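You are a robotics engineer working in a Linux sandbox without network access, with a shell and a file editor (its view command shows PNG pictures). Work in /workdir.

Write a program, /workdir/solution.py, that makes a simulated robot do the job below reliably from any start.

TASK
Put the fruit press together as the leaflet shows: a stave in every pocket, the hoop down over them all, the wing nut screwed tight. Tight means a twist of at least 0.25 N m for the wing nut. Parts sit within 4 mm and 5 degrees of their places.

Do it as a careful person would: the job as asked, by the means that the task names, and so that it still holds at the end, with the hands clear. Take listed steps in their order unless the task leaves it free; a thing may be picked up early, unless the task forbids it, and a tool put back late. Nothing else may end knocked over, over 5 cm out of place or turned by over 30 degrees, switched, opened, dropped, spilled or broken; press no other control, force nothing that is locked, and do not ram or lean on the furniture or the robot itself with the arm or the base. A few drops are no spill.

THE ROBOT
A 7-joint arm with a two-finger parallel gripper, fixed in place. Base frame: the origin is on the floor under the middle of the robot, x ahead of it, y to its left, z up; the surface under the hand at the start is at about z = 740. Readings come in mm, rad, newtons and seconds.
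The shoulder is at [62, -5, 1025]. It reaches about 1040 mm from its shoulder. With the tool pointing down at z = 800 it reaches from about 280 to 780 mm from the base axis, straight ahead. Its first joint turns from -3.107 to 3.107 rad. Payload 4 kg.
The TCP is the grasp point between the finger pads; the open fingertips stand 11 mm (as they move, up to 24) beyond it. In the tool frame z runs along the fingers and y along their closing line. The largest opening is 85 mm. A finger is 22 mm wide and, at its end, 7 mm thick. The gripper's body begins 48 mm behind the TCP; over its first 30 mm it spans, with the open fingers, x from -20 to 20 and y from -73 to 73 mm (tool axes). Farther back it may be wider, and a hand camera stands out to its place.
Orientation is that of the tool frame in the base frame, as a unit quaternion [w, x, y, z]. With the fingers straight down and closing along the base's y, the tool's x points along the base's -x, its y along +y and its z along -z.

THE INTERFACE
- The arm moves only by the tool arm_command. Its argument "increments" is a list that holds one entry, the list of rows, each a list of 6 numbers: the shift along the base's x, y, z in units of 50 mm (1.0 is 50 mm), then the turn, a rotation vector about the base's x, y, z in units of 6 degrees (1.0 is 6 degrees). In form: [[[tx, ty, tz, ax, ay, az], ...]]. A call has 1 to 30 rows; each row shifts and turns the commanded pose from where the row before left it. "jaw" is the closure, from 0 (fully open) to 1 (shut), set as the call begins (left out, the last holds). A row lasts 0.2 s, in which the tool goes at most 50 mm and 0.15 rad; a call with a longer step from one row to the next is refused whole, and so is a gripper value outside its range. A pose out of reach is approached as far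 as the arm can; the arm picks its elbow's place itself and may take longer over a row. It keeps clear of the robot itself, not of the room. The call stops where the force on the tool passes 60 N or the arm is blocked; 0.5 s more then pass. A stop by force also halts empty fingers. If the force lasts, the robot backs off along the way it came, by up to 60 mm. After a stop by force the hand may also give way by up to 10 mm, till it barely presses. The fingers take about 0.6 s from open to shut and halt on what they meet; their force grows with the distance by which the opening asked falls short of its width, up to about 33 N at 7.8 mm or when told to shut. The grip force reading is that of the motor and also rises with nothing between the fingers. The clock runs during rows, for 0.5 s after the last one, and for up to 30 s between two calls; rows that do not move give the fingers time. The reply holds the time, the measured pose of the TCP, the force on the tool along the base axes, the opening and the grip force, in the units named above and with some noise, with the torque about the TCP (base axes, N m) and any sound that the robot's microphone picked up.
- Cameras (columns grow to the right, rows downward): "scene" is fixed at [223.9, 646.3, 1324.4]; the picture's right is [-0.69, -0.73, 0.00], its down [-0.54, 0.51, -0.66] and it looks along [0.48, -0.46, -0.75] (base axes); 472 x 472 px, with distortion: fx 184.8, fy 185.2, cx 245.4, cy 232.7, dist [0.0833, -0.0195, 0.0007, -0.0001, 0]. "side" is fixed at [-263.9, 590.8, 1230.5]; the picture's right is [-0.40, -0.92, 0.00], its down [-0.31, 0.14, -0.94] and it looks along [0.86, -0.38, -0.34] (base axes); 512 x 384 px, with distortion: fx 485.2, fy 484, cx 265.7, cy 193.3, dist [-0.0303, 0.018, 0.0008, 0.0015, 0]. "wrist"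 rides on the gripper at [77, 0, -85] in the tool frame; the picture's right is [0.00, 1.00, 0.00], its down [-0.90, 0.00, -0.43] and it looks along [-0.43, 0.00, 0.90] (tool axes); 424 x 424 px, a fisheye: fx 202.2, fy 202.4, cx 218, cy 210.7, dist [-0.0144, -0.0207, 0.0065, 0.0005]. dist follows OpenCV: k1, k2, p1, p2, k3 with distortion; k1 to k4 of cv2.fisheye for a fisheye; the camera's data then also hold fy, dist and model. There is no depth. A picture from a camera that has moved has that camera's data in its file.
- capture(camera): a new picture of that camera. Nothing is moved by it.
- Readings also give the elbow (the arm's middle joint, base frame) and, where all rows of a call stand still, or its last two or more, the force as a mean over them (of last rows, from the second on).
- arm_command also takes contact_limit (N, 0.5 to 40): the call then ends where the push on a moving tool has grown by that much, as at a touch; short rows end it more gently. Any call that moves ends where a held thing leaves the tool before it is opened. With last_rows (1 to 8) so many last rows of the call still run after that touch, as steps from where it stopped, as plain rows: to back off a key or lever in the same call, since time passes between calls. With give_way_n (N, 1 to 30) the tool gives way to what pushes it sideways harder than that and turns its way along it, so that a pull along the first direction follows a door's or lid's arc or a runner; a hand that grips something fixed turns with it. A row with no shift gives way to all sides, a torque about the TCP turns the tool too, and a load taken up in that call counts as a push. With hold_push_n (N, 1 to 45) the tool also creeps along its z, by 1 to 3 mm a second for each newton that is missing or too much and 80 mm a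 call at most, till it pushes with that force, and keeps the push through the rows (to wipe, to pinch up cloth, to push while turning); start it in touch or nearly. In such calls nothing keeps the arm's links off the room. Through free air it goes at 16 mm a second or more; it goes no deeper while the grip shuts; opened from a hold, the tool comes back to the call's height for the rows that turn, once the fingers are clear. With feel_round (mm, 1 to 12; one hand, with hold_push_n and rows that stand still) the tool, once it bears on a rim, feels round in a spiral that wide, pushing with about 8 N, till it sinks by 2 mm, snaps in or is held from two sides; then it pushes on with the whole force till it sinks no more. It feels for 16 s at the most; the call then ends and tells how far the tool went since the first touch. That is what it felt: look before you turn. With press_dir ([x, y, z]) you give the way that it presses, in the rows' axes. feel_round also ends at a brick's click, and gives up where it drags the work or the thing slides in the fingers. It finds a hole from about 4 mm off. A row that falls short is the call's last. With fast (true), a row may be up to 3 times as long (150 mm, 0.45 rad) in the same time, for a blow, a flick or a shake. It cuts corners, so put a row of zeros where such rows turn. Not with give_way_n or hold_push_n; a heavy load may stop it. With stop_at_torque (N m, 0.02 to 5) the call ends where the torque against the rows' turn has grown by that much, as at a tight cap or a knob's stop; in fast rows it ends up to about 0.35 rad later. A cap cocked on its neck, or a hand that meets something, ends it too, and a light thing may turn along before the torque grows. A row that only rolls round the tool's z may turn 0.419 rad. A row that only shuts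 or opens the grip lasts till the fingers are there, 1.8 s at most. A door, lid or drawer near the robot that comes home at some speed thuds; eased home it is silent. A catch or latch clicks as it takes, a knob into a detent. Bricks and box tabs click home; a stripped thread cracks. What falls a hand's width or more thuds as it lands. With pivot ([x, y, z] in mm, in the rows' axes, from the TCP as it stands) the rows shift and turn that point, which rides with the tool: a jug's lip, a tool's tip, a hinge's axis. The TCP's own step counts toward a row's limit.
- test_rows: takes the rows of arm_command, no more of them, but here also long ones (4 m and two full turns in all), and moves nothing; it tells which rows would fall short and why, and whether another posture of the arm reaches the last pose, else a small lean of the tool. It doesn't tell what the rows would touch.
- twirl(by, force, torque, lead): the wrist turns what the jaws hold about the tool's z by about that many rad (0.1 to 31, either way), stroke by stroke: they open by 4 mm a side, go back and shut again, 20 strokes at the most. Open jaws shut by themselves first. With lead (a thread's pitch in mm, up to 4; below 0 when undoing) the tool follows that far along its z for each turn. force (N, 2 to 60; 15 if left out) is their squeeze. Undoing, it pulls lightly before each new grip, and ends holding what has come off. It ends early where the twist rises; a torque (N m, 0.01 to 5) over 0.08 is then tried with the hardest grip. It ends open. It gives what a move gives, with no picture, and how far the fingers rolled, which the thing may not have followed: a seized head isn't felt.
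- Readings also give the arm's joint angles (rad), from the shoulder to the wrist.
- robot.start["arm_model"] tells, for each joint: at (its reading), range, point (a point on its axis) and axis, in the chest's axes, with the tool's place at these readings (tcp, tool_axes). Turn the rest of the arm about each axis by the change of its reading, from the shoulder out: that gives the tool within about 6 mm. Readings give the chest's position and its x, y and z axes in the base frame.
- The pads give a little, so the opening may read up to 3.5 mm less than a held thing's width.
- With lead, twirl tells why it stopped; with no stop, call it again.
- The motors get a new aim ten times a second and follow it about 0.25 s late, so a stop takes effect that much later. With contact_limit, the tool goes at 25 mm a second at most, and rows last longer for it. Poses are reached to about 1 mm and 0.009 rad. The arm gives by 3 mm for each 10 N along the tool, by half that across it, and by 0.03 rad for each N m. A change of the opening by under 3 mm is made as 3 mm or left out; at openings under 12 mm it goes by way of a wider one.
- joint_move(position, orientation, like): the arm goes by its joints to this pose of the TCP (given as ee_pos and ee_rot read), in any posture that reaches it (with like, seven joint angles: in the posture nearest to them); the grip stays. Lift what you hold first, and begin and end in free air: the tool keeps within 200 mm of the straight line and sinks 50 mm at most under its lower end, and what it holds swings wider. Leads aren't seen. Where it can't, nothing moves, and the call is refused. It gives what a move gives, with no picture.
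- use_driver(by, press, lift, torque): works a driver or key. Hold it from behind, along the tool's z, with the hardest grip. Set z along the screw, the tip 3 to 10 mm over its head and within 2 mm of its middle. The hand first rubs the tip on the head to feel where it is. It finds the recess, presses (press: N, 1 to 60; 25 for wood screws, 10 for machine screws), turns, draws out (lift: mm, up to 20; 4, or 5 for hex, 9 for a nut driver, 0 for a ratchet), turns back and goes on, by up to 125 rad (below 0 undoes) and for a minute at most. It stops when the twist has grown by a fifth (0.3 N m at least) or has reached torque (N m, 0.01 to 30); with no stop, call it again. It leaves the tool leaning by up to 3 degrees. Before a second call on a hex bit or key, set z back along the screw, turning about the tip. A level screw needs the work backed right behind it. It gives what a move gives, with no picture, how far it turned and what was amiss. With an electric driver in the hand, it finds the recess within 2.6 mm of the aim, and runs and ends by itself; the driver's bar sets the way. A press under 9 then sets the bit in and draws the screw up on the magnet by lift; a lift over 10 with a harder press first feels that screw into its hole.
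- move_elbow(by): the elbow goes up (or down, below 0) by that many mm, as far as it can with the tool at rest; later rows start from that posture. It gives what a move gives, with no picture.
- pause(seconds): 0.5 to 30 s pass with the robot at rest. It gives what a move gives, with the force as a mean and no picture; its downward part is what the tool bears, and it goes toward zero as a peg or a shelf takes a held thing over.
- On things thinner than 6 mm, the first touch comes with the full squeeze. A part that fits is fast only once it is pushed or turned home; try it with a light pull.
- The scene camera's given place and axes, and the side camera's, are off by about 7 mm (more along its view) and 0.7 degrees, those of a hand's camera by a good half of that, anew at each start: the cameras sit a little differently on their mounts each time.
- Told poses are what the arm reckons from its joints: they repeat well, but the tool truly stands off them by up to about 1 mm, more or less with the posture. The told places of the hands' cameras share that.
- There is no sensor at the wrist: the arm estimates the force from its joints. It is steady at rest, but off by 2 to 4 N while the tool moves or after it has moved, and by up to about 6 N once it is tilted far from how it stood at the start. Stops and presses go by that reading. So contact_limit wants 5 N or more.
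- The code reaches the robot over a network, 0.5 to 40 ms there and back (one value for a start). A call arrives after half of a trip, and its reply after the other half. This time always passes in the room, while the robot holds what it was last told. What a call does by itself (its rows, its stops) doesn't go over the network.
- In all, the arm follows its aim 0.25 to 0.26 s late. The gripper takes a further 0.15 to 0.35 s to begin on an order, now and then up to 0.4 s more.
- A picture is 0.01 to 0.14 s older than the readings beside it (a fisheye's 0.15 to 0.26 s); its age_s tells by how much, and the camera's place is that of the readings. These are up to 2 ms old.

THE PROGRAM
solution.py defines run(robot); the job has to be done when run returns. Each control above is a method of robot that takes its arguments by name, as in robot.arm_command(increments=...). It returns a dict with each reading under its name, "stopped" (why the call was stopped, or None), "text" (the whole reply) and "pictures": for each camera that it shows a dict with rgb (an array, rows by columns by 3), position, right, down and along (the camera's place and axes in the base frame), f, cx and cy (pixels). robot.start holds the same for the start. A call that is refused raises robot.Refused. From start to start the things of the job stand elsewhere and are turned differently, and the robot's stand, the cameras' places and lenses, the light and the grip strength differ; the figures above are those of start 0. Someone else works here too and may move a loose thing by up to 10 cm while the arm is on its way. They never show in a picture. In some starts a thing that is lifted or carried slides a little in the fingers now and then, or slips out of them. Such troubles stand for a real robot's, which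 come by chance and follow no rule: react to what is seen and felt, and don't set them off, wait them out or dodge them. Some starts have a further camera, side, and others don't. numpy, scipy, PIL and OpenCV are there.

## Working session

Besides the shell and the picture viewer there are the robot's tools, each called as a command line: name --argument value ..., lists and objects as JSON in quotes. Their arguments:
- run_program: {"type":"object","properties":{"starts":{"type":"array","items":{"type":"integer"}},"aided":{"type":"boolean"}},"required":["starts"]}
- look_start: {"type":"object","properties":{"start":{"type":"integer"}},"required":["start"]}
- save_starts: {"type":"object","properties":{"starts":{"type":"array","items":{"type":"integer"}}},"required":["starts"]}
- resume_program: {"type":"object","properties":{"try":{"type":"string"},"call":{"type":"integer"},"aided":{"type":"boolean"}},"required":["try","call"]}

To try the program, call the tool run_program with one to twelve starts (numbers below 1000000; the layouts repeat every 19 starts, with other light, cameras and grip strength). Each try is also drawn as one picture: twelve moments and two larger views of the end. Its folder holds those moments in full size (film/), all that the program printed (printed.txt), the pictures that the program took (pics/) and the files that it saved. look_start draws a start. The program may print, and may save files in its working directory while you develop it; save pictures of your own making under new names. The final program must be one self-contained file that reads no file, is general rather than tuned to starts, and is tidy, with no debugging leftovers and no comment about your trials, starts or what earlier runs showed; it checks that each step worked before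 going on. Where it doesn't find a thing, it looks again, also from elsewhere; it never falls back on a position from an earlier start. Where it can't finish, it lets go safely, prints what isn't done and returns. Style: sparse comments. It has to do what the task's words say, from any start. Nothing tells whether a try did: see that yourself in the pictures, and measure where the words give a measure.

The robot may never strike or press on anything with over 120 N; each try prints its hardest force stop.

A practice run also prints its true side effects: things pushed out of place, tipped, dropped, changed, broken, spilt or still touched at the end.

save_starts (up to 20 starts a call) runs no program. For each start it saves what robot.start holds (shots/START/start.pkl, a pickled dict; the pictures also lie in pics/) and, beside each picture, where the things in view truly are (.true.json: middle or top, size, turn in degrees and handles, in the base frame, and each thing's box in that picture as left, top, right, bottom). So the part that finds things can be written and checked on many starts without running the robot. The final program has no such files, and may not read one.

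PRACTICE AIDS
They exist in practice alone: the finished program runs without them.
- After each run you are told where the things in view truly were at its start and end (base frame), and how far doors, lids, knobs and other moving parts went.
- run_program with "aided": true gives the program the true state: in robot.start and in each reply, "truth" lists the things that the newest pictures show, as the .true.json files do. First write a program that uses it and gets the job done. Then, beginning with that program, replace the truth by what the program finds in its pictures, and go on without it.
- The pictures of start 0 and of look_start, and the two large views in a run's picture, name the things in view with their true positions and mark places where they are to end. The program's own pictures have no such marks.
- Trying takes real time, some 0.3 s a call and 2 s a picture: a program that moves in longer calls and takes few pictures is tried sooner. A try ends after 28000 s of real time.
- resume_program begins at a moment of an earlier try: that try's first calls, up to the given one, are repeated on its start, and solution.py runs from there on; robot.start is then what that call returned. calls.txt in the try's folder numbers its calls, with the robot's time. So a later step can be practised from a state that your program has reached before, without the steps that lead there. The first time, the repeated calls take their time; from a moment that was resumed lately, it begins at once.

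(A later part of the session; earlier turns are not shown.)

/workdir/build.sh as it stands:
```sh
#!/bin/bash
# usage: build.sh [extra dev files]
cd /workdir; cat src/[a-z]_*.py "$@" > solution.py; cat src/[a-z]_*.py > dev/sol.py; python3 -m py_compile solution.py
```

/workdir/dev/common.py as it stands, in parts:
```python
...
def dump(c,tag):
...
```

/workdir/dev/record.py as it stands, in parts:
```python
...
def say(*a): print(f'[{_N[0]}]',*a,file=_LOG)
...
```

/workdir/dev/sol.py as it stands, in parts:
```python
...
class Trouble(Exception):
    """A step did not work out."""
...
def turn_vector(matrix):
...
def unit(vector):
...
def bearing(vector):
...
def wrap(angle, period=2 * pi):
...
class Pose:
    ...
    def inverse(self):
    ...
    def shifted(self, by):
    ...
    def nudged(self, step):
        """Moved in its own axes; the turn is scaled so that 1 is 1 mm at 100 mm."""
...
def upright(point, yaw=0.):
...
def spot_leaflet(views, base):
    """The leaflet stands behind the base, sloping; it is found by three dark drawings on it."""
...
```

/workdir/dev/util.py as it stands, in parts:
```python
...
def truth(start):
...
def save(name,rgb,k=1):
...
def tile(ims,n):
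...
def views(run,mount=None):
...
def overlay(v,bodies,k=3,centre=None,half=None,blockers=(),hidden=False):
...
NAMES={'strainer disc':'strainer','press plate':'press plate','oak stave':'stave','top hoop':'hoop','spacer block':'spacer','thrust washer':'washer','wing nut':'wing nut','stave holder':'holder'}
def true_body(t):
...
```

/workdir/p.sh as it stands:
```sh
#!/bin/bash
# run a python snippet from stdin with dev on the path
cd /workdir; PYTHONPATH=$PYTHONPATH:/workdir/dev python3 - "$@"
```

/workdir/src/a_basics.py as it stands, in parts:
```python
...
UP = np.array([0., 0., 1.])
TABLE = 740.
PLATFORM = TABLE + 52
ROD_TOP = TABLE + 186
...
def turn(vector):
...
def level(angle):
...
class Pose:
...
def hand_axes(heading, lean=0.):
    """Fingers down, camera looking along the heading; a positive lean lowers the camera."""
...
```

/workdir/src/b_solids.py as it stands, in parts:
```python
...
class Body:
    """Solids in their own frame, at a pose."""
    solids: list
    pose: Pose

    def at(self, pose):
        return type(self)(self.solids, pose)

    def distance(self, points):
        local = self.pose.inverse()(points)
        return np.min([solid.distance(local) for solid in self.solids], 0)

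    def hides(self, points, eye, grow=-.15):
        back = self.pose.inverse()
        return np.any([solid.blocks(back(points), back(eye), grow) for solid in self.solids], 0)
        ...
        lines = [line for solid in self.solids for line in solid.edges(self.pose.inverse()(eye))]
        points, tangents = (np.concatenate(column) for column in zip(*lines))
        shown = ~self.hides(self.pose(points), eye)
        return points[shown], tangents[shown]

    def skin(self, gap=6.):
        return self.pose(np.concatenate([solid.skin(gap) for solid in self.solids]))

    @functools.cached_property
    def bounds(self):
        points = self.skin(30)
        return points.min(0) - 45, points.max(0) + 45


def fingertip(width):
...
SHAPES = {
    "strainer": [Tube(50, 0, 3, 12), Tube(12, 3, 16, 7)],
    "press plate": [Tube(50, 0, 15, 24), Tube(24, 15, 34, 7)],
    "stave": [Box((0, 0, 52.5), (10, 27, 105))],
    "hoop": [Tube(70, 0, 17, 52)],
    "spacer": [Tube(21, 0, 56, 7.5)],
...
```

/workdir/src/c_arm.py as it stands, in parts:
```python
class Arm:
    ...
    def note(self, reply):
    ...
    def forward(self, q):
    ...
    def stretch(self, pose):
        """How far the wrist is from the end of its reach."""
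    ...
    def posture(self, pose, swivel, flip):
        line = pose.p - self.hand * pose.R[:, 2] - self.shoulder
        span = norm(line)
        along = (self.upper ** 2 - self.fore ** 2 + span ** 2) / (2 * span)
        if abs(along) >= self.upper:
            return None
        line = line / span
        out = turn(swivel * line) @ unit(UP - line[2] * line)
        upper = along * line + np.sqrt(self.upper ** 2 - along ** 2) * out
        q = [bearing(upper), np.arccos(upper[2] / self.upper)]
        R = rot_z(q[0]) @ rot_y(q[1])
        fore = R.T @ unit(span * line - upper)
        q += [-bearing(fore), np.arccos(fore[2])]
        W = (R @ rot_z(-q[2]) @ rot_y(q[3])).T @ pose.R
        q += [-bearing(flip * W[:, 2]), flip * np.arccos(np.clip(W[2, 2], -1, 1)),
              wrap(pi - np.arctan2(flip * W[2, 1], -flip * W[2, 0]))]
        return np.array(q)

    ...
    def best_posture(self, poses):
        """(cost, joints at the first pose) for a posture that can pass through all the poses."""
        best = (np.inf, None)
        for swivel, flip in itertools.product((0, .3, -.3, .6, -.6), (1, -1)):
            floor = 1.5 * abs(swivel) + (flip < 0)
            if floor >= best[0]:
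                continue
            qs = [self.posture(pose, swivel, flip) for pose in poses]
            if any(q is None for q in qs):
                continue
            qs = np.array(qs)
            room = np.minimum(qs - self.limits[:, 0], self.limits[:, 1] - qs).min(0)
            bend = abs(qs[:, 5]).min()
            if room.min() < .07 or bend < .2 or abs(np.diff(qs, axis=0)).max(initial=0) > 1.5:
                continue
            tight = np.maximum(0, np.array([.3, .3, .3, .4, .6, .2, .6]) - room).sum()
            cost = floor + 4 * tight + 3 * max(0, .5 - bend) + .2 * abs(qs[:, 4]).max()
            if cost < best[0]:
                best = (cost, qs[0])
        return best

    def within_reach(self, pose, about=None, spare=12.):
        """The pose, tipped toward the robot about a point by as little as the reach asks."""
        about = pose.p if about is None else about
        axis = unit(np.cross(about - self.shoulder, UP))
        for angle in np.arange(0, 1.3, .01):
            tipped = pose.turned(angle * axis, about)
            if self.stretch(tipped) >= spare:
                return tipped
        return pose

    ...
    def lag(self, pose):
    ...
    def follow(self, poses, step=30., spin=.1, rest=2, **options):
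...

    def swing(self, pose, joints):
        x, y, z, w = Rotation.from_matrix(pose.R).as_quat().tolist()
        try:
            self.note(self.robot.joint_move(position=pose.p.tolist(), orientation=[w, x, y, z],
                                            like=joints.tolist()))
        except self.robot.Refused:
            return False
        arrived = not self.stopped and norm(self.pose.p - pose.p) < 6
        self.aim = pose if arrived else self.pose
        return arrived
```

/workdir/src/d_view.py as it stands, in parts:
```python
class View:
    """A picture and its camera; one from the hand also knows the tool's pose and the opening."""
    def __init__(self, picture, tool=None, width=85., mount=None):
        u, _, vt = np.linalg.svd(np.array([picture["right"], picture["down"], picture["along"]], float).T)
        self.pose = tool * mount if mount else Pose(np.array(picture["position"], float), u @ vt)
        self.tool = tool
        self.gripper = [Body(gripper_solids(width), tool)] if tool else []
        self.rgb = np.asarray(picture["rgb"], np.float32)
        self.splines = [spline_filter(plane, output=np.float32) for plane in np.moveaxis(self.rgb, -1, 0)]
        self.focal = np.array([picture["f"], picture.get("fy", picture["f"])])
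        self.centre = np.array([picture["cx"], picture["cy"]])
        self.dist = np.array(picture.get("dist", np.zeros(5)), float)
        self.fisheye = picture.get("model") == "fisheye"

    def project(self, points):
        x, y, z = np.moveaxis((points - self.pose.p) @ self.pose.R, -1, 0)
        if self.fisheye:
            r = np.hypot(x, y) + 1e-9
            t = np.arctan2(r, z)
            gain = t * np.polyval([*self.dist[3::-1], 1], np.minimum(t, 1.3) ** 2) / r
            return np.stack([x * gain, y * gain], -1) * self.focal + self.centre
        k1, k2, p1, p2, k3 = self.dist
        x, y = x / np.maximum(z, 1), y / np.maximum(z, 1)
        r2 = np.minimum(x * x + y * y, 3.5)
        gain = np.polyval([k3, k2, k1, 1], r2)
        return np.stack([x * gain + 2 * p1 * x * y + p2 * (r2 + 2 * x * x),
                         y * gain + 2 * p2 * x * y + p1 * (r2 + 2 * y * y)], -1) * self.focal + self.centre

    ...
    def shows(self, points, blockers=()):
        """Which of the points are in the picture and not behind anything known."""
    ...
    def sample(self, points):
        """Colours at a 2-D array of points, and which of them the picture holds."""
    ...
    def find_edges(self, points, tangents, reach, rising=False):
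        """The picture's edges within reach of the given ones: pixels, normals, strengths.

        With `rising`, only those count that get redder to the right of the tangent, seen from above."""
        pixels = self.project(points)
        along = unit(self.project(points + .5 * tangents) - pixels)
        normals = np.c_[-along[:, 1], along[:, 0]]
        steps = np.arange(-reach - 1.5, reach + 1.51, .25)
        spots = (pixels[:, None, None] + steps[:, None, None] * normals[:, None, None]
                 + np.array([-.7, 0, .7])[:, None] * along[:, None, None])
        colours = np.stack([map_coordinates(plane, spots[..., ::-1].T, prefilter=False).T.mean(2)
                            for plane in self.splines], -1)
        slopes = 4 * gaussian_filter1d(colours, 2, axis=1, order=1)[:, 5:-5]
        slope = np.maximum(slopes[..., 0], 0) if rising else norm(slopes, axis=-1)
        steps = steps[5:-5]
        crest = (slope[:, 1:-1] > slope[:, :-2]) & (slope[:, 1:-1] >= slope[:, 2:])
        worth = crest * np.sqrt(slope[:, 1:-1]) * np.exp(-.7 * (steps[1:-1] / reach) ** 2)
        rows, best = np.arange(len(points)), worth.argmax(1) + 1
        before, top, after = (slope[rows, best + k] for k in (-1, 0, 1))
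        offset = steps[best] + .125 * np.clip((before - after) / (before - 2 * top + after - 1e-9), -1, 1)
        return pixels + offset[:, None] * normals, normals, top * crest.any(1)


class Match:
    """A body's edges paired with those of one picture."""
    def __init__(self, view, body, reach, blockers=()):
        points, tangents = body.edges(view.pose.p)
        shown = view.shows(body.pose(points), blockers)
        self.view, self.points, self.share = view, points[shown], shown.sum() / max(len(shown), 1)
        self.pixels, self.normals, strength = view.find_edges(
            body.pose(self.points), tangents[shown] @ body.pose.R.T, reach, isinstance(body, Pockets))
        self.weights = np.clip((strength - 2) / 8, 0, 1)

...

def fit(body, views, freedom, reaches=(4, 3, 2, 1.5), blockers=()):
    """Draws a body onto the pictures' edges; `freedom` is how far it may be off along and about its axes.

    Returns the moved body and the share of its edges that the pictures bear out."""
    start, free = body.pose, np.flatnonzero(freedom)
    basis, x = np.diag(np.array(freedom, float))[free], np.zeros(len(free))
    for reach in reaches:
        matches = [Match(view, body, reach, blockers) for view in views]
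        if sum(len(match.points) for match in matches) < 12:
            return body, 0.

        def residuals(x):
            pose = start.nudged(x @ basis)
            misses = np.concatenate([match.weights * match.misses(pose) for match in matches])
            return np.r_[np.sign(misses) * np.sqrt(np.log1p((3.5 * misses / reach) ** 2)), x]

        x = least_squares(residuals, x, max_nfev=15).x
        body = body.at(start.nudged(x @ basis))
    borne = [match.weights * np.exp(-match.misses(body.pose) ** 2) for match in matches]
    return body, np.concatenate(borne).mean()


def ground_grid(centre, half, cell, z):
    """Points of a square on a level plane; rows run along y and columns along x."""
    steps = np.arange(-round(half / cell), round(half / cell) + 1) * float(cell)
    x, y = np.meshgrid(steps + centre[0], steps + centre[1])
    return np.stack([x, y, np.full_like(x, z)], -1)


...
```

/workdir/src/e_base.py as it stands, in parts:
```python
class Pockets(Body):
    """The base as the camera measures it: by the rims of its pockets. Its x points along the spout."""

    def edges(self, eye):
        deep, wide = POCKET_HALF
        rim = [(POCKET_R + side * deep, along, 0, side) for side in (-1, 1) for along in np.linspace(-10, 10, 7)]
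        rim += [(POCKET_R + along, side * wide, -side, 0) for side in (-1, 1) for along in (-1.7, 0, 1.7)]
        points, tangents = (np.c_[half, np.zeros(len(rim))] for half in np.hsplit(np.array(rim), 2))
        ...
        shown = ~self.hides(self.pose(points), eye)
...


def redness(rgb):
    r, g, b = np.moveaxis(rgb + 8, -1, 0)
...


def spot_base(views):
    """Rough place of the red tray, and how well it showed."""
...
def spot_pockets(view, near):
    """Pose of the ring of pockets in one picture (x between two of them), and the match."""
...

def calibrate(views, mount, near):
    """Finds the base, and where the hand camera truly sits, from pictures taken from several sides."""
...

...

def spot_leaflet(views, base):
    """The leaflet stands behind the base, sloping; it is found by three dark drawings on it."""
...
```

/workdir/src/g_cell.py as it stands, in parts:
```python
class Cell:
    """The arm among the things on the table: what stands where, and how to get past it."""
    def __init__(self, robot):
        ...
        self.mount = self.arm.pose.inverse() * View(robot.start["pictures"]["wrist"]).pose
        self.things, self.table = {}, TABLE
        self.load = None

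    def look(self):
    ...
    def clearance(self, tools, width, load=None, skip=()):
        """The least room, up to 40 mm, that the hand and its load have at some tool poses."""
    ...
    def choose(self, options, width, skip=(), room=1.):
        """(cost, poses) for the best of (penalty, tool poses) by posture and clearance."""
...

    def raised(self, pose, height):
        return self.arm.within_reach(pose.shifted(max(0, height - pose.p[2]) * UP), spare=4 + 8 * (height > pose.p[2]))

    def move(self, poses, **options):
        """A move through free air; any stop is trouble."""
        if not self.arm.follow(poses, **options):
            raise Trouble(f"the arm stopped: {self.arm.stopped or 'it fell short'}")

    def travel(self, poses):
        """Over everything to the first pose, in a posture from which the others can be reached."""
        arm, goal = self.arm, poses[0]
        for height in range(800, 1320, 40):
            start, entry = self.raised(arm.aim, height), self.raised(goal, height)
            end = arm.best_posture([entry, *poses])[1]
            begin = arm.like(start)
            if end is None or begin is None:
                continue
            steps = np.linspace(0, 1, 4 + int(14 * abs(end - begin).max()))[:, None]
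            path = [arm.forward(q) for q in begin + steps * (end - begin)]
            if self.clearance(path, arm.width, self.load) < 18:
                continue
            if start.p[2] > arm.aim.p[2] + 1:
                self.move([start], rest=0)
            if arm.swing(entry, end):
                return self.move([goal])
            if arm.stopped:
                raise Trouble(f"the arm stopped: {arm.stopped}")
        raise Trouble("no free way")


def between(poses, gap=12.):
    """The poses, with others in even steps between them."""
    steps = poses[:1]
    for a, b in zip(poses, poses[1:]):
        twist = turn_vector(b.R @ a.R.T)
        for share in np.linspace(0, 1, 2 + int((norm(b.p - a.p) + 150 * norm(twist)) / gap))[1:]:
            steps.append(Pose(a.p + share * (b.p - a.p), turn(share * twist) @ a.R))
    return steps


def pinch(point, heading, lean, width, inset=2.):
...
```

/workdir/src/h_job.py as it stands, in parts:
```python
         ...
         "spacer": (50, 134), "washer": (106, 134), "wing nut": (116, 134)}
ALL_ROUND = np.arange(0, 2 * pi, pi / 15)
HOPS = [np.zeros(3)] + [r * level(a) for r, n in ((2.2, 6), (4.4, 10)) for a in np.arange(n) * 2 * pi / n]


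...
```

```bash
cd /workdir && python3 - <<'E'
import re
def sub(path, old, new, count=1):
    s=open(path).read(); assert old in s,(path,old); open(path,'w').write(s.replace(old,new,count))
A='src/c_arm.py'
sub(A,'''        q = [bearing(upper), np.arccos(upper[2] / self.upper)]
''','''        ahead = np.sign(upper[:2] @ line[:2])
        q = [bearing(ahead * upper), ahead * np.arccos(upper[2] / self.upper)]
''')
sub(A,'''cost = floor + 4 * tight + 3 * max(0, .5 - bend) + .2 * abs(qs[:, 4]).max()''',
'''cost = floor + 4 * tight + 3 * max(0, .5 - bend) + abs(qs).max(0) @ [0, 0, .5, 0, .2, 0, 0]''')
sub(A,'''            if self.stretch(tipped) >= spare:
''','''            if self.stretch(tipped) >= spare and self.posture(tipped, 0, 1)[5] < self.limits[5, 1] - .12:
''')
D='src/d_view.py'
sub(D,'''    def project(self, points):''','''    @functools.cached_property
    def slopes(self):
        soft = cv2.GaussianBlur(self.rgb, (0, 0), .7)
        return [cv2.Sobel(soft, -1, *order, scale=1 / 8) for order in ((1, 0), (0, 1))]

    def project(self, points):''')
sub(D,'''With `rising`, only those count that get redder to the right of the tangent, seen from above."""''','''With `rising`, only those count that get brighter to the right of the tangent."""''')
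sub(D,'''reach, isinstance(body, Pockets))''','''reach, body.rising)''')
sub('src/b_solids.py','''    pose: Pose

    def at(''','''    pose: Pose
    rising = False

    def at(''')
s=open(D).read()
i=s.index('def fit(');j=s.index('def ground_grid')
s=s[:i]+'''def scan(body, views, shifts, blockers=()):
    """How well the pictures' edges bear a body out at each of many small shifts."""
    total, count = np.zeros(len(shifts)), 0
    for view in views:
        points, tangents = body.edges(view.pose.p)
        shown = view.shows(body.pose(points), blockers)
        if not shown.any():
            continue
        points, tangents = body.pose(points[shown]), tangents[shown] @ body.pose.R.T
        x, y = unit(view.project(points + .5 * tangents) - view.project(points)).T[..., None]
        pixels = view.project(points + shifts[:, None]).astype(np.float32)
        gx, gy = (cv2.remap(slope, pixels[..., 0], pixels[..., 1], cv2.INTER_LINEAR) for slope in view.slopes)
        strength = np.maximum(norm(gy * x - gx * y, axis=-1) - norm(gx * x + gy * y, axis=-1), 0)
        total, count = total + (strength / (strength + 6)).sum(1), count + len(points)
    return total / max(count, 30)


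def lattice(axes, halves, step):
    """Shifts along the given axes, in even steps to either side."""
    steps = [np.arange(-(half // step), half // step + 1) * step for half in halves]
    return np.array(list(itertools.product(*steps))) @ np.array(axes)


def fit(body, views, freedom, reaches=(4, 3, 2, 1.5), blockers=(), frame=None):
    """Draws a body onto the pictures' edges; `freedom` is how far it may be off along and about a frame's axes.

    Returns the moved body and the share of its edges that the pictures bear out."""
    frame, free = frame or body.pose, np.flatnonzero(freedom)
    local = frame.inverse() * body.pose
    basis, x = np.diag(np.array(freedom, float))[free], np.zeros(len(free))
    for reach in reaches:
        matches = [Match(view, body, reach, blockers) for view in views]
        if sum(len(match.points) for match in matches) < 12:
            return body, 0.

        def residuals(x):
            pose = frame.nudged(x @ basis) * local
            misses = np.concatenate([match.weights * match.misses(pose) for match in matches])
            return np.r_[np.sign(misses) * np.sqrt(np.log1p((3.5 * misses / reach) ** 2)), x]

        x = least_squares(residuals, x, max_nfev=15).x
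        body = body.at(frame.nudged(x @ basis) * local)
    borne = [match.weights * np.exp(-match.misses(body.pose) ** 2) for match in matches]
    return body, np.concatenate(borne).mean()


'''+s[j:]
open(D,'w').write(s)

E='src/e_base.py'
sub(E,'''Its x points along the spout."""
''','''Its x points along the spout."""
    rising = True
''')
sub(E,'''def redness(''','''class Pads(Body):
    """The open finger pads as the hand camera shows them, in the tool frame."""
    rising = True

    def edges(self, eye):
        x, inner, seam, outer, tip, root = 9.7, -41.8, -45, -48.8, 9.7, -25.1
        lines = [((-x, inner, root), (-x, inner, tip), 8), ((-x, inner, tip), (x, inner, tip), 6),
                 ((x, inner, tip), (x, outer, tip), 4), ((x, seam, tip), (x, seam, root), 8),
                 ((x, seam, root), (x, outer, root), 3)]
        points = np.concatenate([np.linspace(a, b, 2 * n + 5)[3:-3:2] for a, b, n in lines])
        tangents = np.concatenate([[unit(np.subtract(b, a))] * n for a, b, n in lines])
        return np.r_[points, points * [1, -1, 1]], np.r_[tangents, tangents * [-1, 1, -1]]


def redness(''')
s=open(E).read()
i=s.index('def calibrate(');j=s.index('def spot_leaflet')
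s=s[:i]+'''def match_pads(views, mount):
    """The pads, in a blend of the pictures in which all but the hand is bright."""
    blend = View({**views[0].picture, "rgb": np.sort([view.rgb for view in views], 0)[-1 - len(views) // 5]})
    blend.pose = mount
    pads, shifts = Pads([], upright([0, 0, 0])), lattice(mount.R.T, (12, 12, 21), 1.5)
    pads = pads.at(upright(shifts[scan(pads, [blend], shifts).argmax()]))
    return Match(blend, fit(pads, [blend], (3, 3, 3, 1, 1, 1), (2.5, 1.5))[0], 1.5)


def calibrate(views, mount, near):
    """Finds the base, and where the hand camera truly sits, from pictures taken from several sides."""
    spotted = sorted(((*spot_pockets(view, near), view) for view in views), key=lambda entry: -entry[1])
    spotted = [(pose, view) for pose, score, view in spotted if score > .45]
    if len(spotted) < 2:
        raise Trouble("the pockets do not show")
    first, pads, matches = spotted[0][0], match_pads(views, mount), []
    for pose, view in spotted:
        guess = Pockets(SHAPES["base"], upright(pose.p, first.yaw + wrap(pose.yaw - first.yaw, pi / 5)))
        matches.append(Match(view, fit(guess, [view], (9, 9, 9, 0, 0, 9), (2.5, 2, 1.5))[0], 1.5))

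    def residuals(x):
        base, pads.view.pose = first.nudged([*x[:3], 0, 0, x[3]]), mount.nudged(x[4:10])
        for view in views:
            view.pose = view.tool * pads.view.pose
        misses = [match.weights * (match.misses(base) + x[10]) for match in matches]
        misses.append(3 * pads.weights * (pads.misses(upright([0, 0, 0])) + x[10]))
        return np.concatenate(misses + [x[4:10] / [20, 20, 20, 4, 4, 4], [3 * x[2]]])

    x = least_squares(residuals, np.zeros(11), loss="soft_l1").x
    for reach in (3, 1.5):
        residuals(x)
        base = Pockets(SHAPES["base"], first.nudged([*x[:3], 0, 0, x[3]]))
        matches = [Match(view, base, reach) for view in views]
        x = least_squares(residuals, x, loss="cauchy", f_scale=reach / 5).x
    residuals(x)
    spouts = [first.nudged([*x[:3], 0, 0, x[3] + 100 * k * pi / 5]) for k in range(10)]
    lip = ground_grid((111, 0), 8, 2, -16)
    spout = max(spouts, key=lambda pose: sum(redness(view.sample(pose(lip))[0]).sum() for view in views))
    return base.at(spout), pads.view.pose


'''+s[j:]
open(E,'w').write(s)
sub(D,'''        self.tool = tool
''','''        self.picture, self.tool = picture, tool
''')
E
./build.sh; ./p.sh <<'E'
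from util import *
import time
for run in ['012_start1','012_start2','012_start3','012_start4','012_start6','005_start0']+[f'004_start{s}' for s in (5,8,9,10,14)]:
  for sel in (slice(1,8),slice(1,3)):
    V,m0=views(run); near=spot_base(V[:1])[0]; V=V[sel]; t0=time.time()
    try: base,m=calibrate(V,m0,near)
    except Trouble as t: print(run,t); continue
    d=m0.inverse()*m; t0=time.time()-t0
    T=[true_body(t) for t in truth(int(run[9:])) if t['name'] in NAMES]; e=[]
    for nme,b in T:
        if nme in('strainer','press plate','spacer','washer','wing nut','hoop'):
            s,sh=fit(b,V,(4,4,0,0,0,0)); e.append(s.pose.p-b.pose.p)
    print(run,len(V),base.pose.p,round(np.degrees(base.pose.yaw),1),d.p,turn_vector(d.R)*100,np.mean(e,0)[:2],np.std(e,0)[:2],round(t0,1))
E
```

```text
012_start1 7 [636.73 240.33 791.56] -135.0 [ 0.04  1.92 -7.14] [ 0.1  -0.33 -0.13] [ 0.21 -0.33] [0.33 0.44] 0.9
012_start1 2 [637.16 240.4  791.99] -135.0 [-0.01  2.09 -7.28] [ 0.25 -0.29 -0.1 ] [ 1.15 -0.96] [0.94 0.39] 0.4
012_start2 7 [494.56 311.41 791.12] -135.0 [1.43 3.57 4.84] [-0.37  0.58 -0.01] [-0.28 -0.04] [0.42 0.42] 0.9
012_start2 2 [493.78 312.13 791.17] -134.8 [1.68 3.55 4.72] [-0.39  0.33 -0.08] [-0.94  0.93] [0.82 0.48] 0.4
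012_start3 7 [635.91 240.89 793.33] -134.9 [ -3.26  -0.27 -12.1 ] [-0.49  1.34 -1.  ] [-0.41  0.6 ] [0.61 0.5 ] 1.0
012_start3 the pockets do not show
012_start4 7 [494.84 311.34 791.42] -135.0 [-1.67  1.28 -4.1 ] [-0.57  0.07 -0.14] [-0.12  0.05] [0.45 0.65] 1.0
012_start4 2 [494.67 311.95 789.79] -135.0 [-1.46  1.22 -3.86] [-0.58 -0.14 -0.22] [-0.48  0.17] [0.84 0.64] 0.4
012_start6 7 [636.27 310.98 791.42] -135.0 [3.43 2.31 4.91] [ 0.31  0.15 -0.48] [-0.07 -0.3 ] [0.46 0.66] 0.9
012_start6 2 [636.6  311.7  791.41] -135.0 [3.53 2.55 4.99] [ 0.56  0.07 -0.44] [0.14 0.37] [0.62 0.39] 0.4
005_start0 7 [636.49 240.59 791.39] -135.1 [1.28 2.26 2.18] [-0.63  0.41  0.87] [-0.62 -0.  ] [0.47 0.55] 1.0
005_start0 2 [636.57 242.02 790.53] -134.9 [1.62 2.35 2.18] [-0.47  0.07  0.8 ] [-0.6   1.39] [0.84 0.79] 0.4
004_start5 7 [529.45 275.85 791.87] -135.0 [ 3.96 -5.89 -5.37] [ 0.14 -0.07  0.64] [-0.88  0.28] [0.56 0.41] 0.9
004_start5 2 [530.94 277.4  792.01] -135.0 [ 3.96 -5.21 -5.61] [ 0.79 -0.1   0.61] [1.28 1.49] [0.88 0.62] 0.4
004_start8 7 [619.56  19.75 792.19] 179.9 [  2.65  -4.13 -10.78] [-0.3   0.94  1.12] [-0.52  0.1 ] [0.45 0.42] 1.0
004_start8 2 [621.43  19.89 792.  ] 180.0 [  2.23  -3.67 -10.76] [0.06 1.05 0.86] [ 1.07 -0.55] [0.64 0.59] 0.4
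004_start9 7 [ 670.04 -179.7   791.19] 180.0 [-3.25 -0.67 -3.5 ] [-0.4  -0.42  0.05] [-0.04  0.66] [0.54 0.45] 0.9
004_start9 2 [ 670.46 -180.14  791.13] -179.9 [-3.38 -0.61 -3.59] [-0.31 -0.36  0.  ] [ 0.47 -0.18] [0.22 1.06] 0.4
004_start10 7 [601.1  345.66 791.95] -135.0 [ 2.11 -4.87  2.63] [-0.48 -0.07  0.22] [ 0.52 -1.36] [0.34 0.41] 0.9
004_start10 2 [601.47 346.43 791.66] -134.9 [ 2.14 -4.71  2.66] [-0.29 -0.15  0.13] [ 1.05 -0.67] [0.65 0.57] 0.4
004_start14 7 [423.28 381.3  791.29] -135.0 [-2.57 -0.18  8.33] [ 0.11  0.93 -0.07] [-1.25 -0.38] [0.53 0.6 ] 0.9
004_start14 2 [423.51 381.83 791.89] -135.0 [-2.6 -0.   8.2] [ 0.32  0.93 -0.07] [-0.44 -0.51] [0.33 0.5 ] 0.4
```

```bash
cd /workdir && ./p.sh <<'E'
from util import *
run='012_start3'
V,m0=views(run); near=spot_base(V[:1])[0]; V=V[1:8]; print(near,V[0].focal,V[0].centre,V[0].dist)
print([round(spot_pockets(v,near)[1],2) for v in V])
base,m=calibrate(V,m0,near)
ims=[]
for v in V:
    k=Match(v,base,1.5); e=k.misses(base.pose); b,sh=fit(base,[v],(9,9,0,0,0,9),(2.5,2,1.5)); print(v.call,e.mean().round(2),e.std().round(2),b.pose.p-base.pose.p)
    ims.append(overlay(v,[base],4,base.pose.p,52))
p=match_pads(V,m0); p.view.pose=m; print(p.misses(upright([0,0,0])),p.weights)
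ims.append(overlay(p.view,[Pads([],upright([0,0,0]))],2,[0,0,0],104,hidden=True))
save('t',tile(ims,4))
E
```

```text
[630. 236. 784.] [202.2 202.4] [218.  210.7] [-0.01 -0.02  0.01  0.  ]
[np.float32(0.68), np.float32(0.45), np.float32(0.6), np.float32(0.61), np.float32(0.51), np.float32(0.59), np.float32(0.58)]
3 0.33 0.19 [-0.13  0.36  0.  ]
6 0.38 0.21 [-0.23 -0.08  0.  ]
9 0.41 0.24 [ 0.02 -0.49  0.  ]
12 0.41 0.16 [-0.08  0.01  0.  ]
15 0.42 0.19 [0.07 0.08 0.  ]
18 0.45 0.45 [-0.06 -0.6   0.  ]
21 0.42 0.48 [0.38 1.05 0.  ]
[ 0.37  0.33  0.38  0.42  0.15  0.31  0.28  0.25  0.42  0.5   0.5   0.36  0.47  0.38  0.14  0.07 -0.   -0.05  0.63  0.47  0.39  0.36  0.3   0.53  0.37  0.58  0.65  0.68
  0.42  2.85  2.66  2.72  2.64  2.39  2.4   2.42  2.25  2.34  2.56  2.45  2.42  2.37  2.44  0.34  0.26  0.21  0.14 -2.03 -2.12 -2.19 -2.34 -2.54 -2.28 -2.5  -2.5   0.42
  0.4   0.47] [1. 1. 1. 1. 1. 1. 1. 1. 1. 1. 1. 1. 1. 1. 1. 1. 1. 1. 1. 1. 1. 1. 1. 1. 1. 1. 1. 1. 1. 1. 1. 1. 1. 1. 1. 1. 1. 1. 1. 1. 1. 1. 1. 1. 1. 1. 1. 1. 1. 1. 1. 1. 1. 1. 1. 1.
 1. 1.]
```

View /workdir/v/t.png

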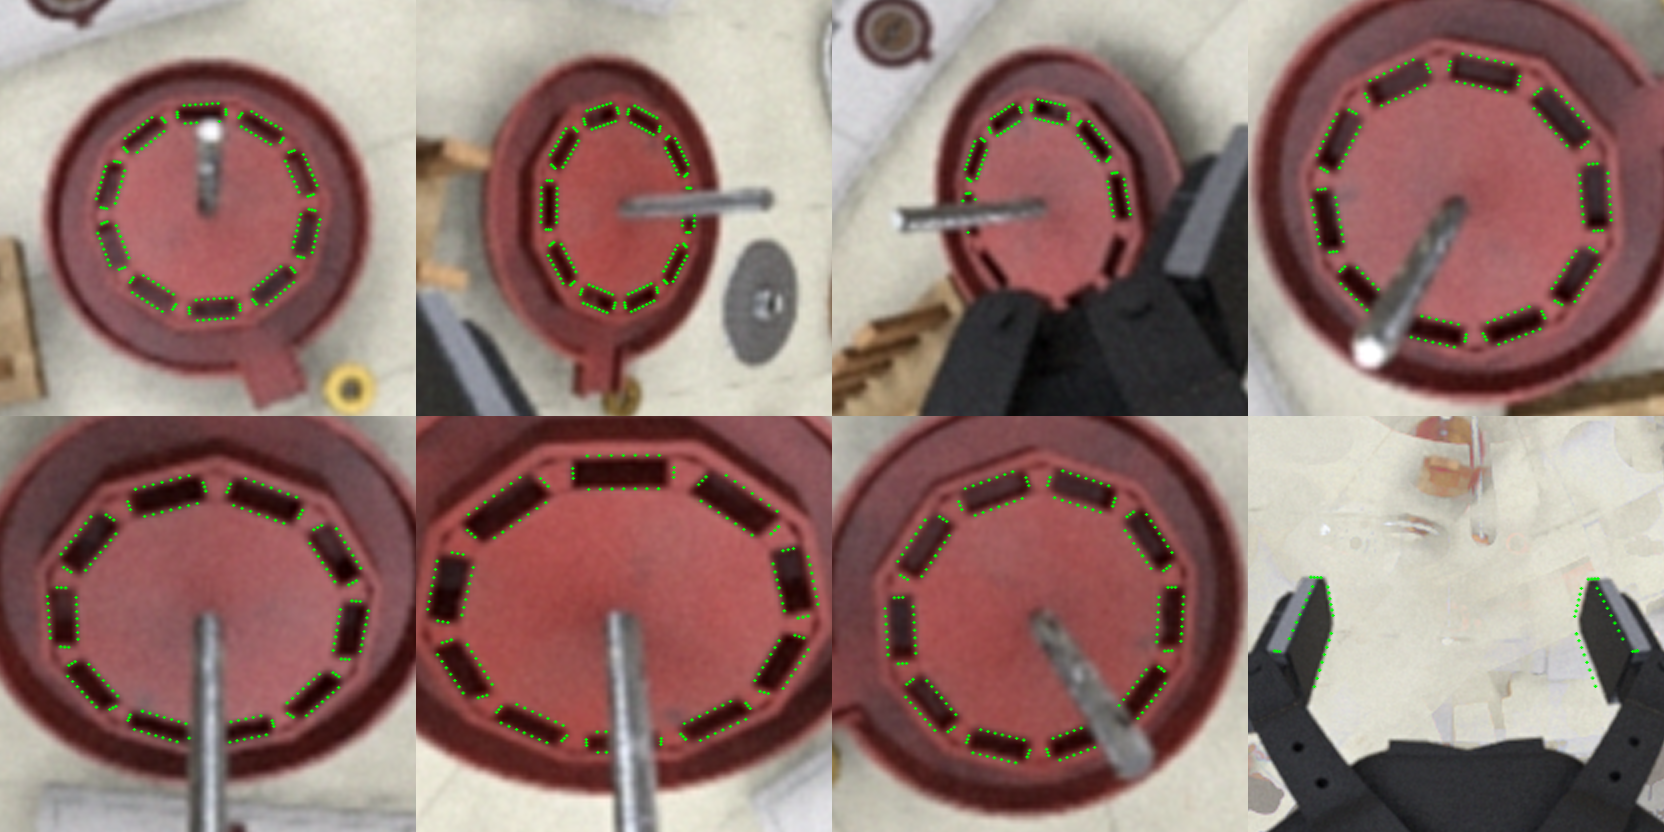

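```bash
cd /workdir && python3 - <<'E'
def sub(path, old, new, count=1):
    s=open(path).read(); assert old in s,(path,old); open(path,'w').write(s.replace(old,new,count))
D='src/d_view.py'
sub(D,'''            return np.r_[np.sign(misses) * np.sqrt(np.log1p((3.5 * misses / reach) ** 2)), x]''','''            return np.r_[softened(misses, reach), x]''')
sub(D,'''def fit(''','''def softened(misses, reach):
    """Residuals in which wrongly paired edges count little."""
    return np.sign(misses) * np.sqrt(np.log1p((3.5 * misses / reach) ** 2))


def fit(''')
E='src/e_base.py'
s=open(E).read()
i=s.index('    def residuals(x):');j=s.index('    spouts = ')
s=s[:i]+'''    # Unknowns: the base's place and turn, the mount, the edges' blur, and the arm's error in each picture.
    leeway = np.r_[50, 50, .3, 50, 8, 8, 8, 1, 1, 1, 1, [.2] * 3 * len(views)]

    def residuals(x, reach):
        base, pads.view.pose = first.nudged([*x[:3], 0, 0, x[3]]), mount.nudged(x[4:10])
        for view, error in zip(views, x[11:].reshape(-1, 3)):
            view.pose = (view.tool * pads.view.pose).shifted(error)
        misses = np.concatenate([match.weights * (match.misses(base) + x[10]) for match in matches])
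        off = pads.weights * (pads.misses(upright([0, 0, 0])) + x[10])
        return np.r_[softened(misses, reach), 2 * softened(off, reach), x / leeway]

    x = least_squares(residuals, 0 * leeway, args=[12]).x
    for reach in (3, 1.5):
        residuals(x, reach)
        base = Pockets(SHAPES["base"], first.nudged([*x[:3], 0, 0, x[3]]))
        matches = [Match(view, base, reach) for view in views]
        x = least_squares(residuals, x, args=[reach]).x
    residuals(x, reach)
'''+s[j:]
s=s.replace("if score > .45]","if score > .4]")
open(E,'w').write(s)
E
./build.sh; cat > dev/t1.py <<'E'
from util import *
import time
for run in ['012_start1','012_start2','012_start3','012_start4','012_start6','005_start0']+[f'004_start{s}' for s in (5,8,9,10,14)]:
    V,m0=views(run); near=spot_base(V[:1])[0]; V=V[1:8]; t0=time.time()
    base,m=calibrate(V,m0,near)
    d=m0.inverse()*m; t0=time.time()-t0
    T=[true_body(t) for t in truth(int(run[9:])) if t['name'] in NAMES]; e=[]
    err=np.array([v.pose.p-(v.tool*m).p for v in V])
    for nme,b in T:
        if nme in('strainer','press plate','spacer','washer','wing nut','hoop'):
            s,sh=fit(b,V,(4,4,0,0,0,0)); e.append(s.pose.p-b.pose.p)
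    p=match_pads(V,m0); p.view.pose=m
    print(run,base.pose.p,d.p,turn_vector(d.R)*100,np.mean(e,0)[:2],np.std(e,0)[:2],err.std(0),p.misses(upright([0,0,0])).std().round(2),round(t0,1))
E
python3 dev/t1.py
```

```text
012_start1 [636.68 240.31 791.8 ] [ 0.04  1.93 -7.25] [ 0.08 -0.34 -0.15] [ 0.21 -0.33] [0.33 0.43] [0.13 0.08 0.09] 0.15 1.2
012_start2 [494.44 311.34 791.5 ] [1.42 3.53 4.74] [-0.42  0.56 -0.05] [-0.32  0.01] [0.45 0.43] [0.17 0.14 0.09] 0.16 1.1
012_start3 [636.6  240.93 791.82] [ -4.27   0.87 -10.15] [-0.04  1.56 -0.93] [0.03 0.77] [0.64 0.68] [0.42 0.55 0.23] 0.17 1.3
012_start4 [494.8  311.31 791.51] [-1.66  1.26 -3.95] [-0.59  0.06 -0.16] [-0.13  0.16] [0.5 0.6] [0.12 0.16 0.13] 0.15 1.2
012_start6 [636.3  310.92 791.39] [3.53 2.32 4.95] [ 0.3   0.09 -0.45] [-0.15 -0.24] [0.49 0.63] [0.28 0.18 0.12] 0.17 1.2
005_start0 [636.46 240.59 791.52] [1.21 2.16 2.21] [-0.67  0.42  0.78] [-0.55  0.11] [0.5 0.5] [0.17 0.1  0.06] 0.11 1.1
004_start5 [529.5  275.95 791.88] [ 3.94 -5.98 -5.51] [ 0.11 -0.06  0.55] [-0.79  0.3 ] [0.64 0.35] [0.27 0.2  0.15] 0.15 1.1
004_start8 [619.73  19.82 791.9 ] [  2.55  -4.02 -10.68] [-0.26  0.94  1.03] [-0.42  0.08] [0.36 0.44] [0.22 0.19 0.06] 0.17 1.1
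004_start9 [ 669.95 -179.69  791.57] [-3.32 -0.67 -3.66] [-0.43 -0.42 -0.01] [-0.    0.67] [0.49 0.44] [0.11 0.2  0.05] 0.16 1.0
004_start10 [601.14 345.76 791.8 ] [ 2.07 -4.88  2.7 ] [-0.48 -0.09  0.14] [ 0.54 -1.25] [0.38 0.4 ] [0.23 0.09 0.05] 0.13 1.0
004_start14 [423.27 381.3  791.43] [-2.6  -0.22  8.26] [ 0.09  0.93 -0.11] [-1.17 -0.4 ] [0.52 0.61] [0.16 0.08 0.09] 0.13 1.0
```

```bash
cd /workdir && python3 - <<'E'
def sub(path, old, new, count=1):
    s=open(path).read(); assert old in s,(path,old); open(path,'w').write(s.replace(old,new,count))
G='src/g_cell.py'
s=open(G).read()
i=s.index('    def raised(');j=s.index('def between(')
s=s[:i]+'''    def raised(self, pose, height):
        return pose if height < pose.p[2] + 1 else self.arm.within_reach(pose.shifted((height - pose.p[2]) * UP))

    def move(self, poses, **options):
        """A move through free air; any stop is trouble."""
        if not self.arm.follow(poses, **options):
            raise Trouble(f"the arm stopped: {self.arm.stopped or 'it fell short'}")

    def travel(self, poses):
        """Over everything to the first pose, in a posture from which the others can be reached."""
        arm, goal = self.arm, poses[0]
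        for height in range(800, 1280, 40):
            start, entry = self.raised(arm.aim, height), self.raised(goal, height)
            begin, end = arm.like(start), arm.best_posture([entry, *poses])[1]
            if begin is None or end is None:
                continue
            steps = np.linspace(0, 1, 4 + int(14 * abs(end - begin).max()))[:, None]
            path = [arm.forward(q) for q in begin + steps * (end - begin)]
            if self.clearance(path, arm.width, self.load) < 18:
                continue
            if start is not arm.aim:
                self.move([start], rest=0)
            if not arm.swing(entry, end):
                self.move(path[1:], rest=0)
            return self.move([goal])
        raise Trouble("no free way")

    def peer(self, spot, distance=420., side=0., slant=0., heading=None):
        """A picture of a spot from above, or at a slant from one side."""
        tilt = turn(slant * level(side + pi / 2))
        for far in distance + np.arange(0, 200, 40):
            options = []
            for angle in ALL_ROUND[::2]:
                R = tilt @ hand_axes(angle)
                pose = self.arm.within_reach(Pose(spot - far * R[:, 2] - R @ self.mount.p, R), spot, 20)
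                options.append((0 if heading is None else 3 * abs(wrap(angle - heading)), [pose]))
            poses = self.choose(options, self.arm.width, room=24)[1]
            if poses:
                self.travel(poses)
                return self.look()
        raise Trouble("no place to look from")

    def survey(self):
        """Finds the base and the leaflet, and measures the hand camera's seat; returns the pictures."""
        near = spot_base([View(picture) for picture in self.robot.start["pictures"].values()])[0]
        back, told = bearing(self.arm.shoulder - near), self.mount
        views = [self.peer(near, 400, heading=back), self.peer(near, 400, back, .35, back + pi / 2)]
        self.things["base"], self.mount = calibrate(views, told, near)
        base = self.things["base"].pose
        views += [self.peer(base([50, y, TABLE - PLATFORM]), 440, heading=back) for y in (-280, 330)]
        self.things["leaflet"] = spot_leaflet(views, self.things["base"])
        views += [self.peer(base.p, far, base.yaw + side, slant, back + heading) for far, side, slant, heading in
                  ((240, 0, .1, 0), (290, 1.3, .45, pi / 2), (240, 0, .5, pi), (290, -1.3, .45, -pi / 2))]
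        for view in views:
            view.pose = view.tool * told
        self.things["base"], self.mount = calibrate(views, told, base.p)
        return views


'''+s[j:]
s=s.replace("self.things, self.table = {}, TABLE\n        self.load = None","self.things, self.load = {}, None").replace("self.table","TABLE")
open(G,'w').write(s)
sub('src/h_job.py','ALL_ROUND = np.arange(0, 2 * pi, pi / 15)\n','')
sub('src/a_basics.py','TABLE = 740.\n','ALL_ROUND = np.arange(0, 2 * pi, pi / 15)\nTABLE = 740.\n')
A='src/c_arm.py'
s=open(A).read()
i=s.index('    def swing(')
s=s[:i]+'''    def swing(self, pose, joints):
        """To a pose by the joints; False if the robot finds no way."""
        x, y, z, w = Rotation.from_matrix(pose.R).as_quat().tolist()
        try:
            self.note(self.robot.joint_move(position=pose.p.tolist(), orientation=[w, x, y, z],
                                            like=joints.tolist()))
        except self.robot.Refused:
            return False
        if self.stopped or self.lag(pose) > 9:
            self.aim = self.pose
            raise Trouble(f"the arm stopped: {self.stopped or 'it fell short'}")
        self.aim = pose
        return True


'''
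open(A,'w').write(s)
E
cat > dev/e7.py <<'E'
def run(robot):
    c=Cell(robot); V=c.survey(); b=c.things['base'].pose
    say(b.p,np.degrees(b.yaw),c.arm.reply['time'],[np.round(v.pose.p-(v.tool*c.mount).p,1).tolist() for v in V])
    _pickle.dump((_N[0],{k:(type(b).__name__,b.pose.p,b.pose.R) for k,b in c.things.items()},c.mount.p,c.mount.R,740),open('state_survey.pkl','wb'))
E
./build.sh dev/e7.py dev/record.py
```

```text
(no output)
```

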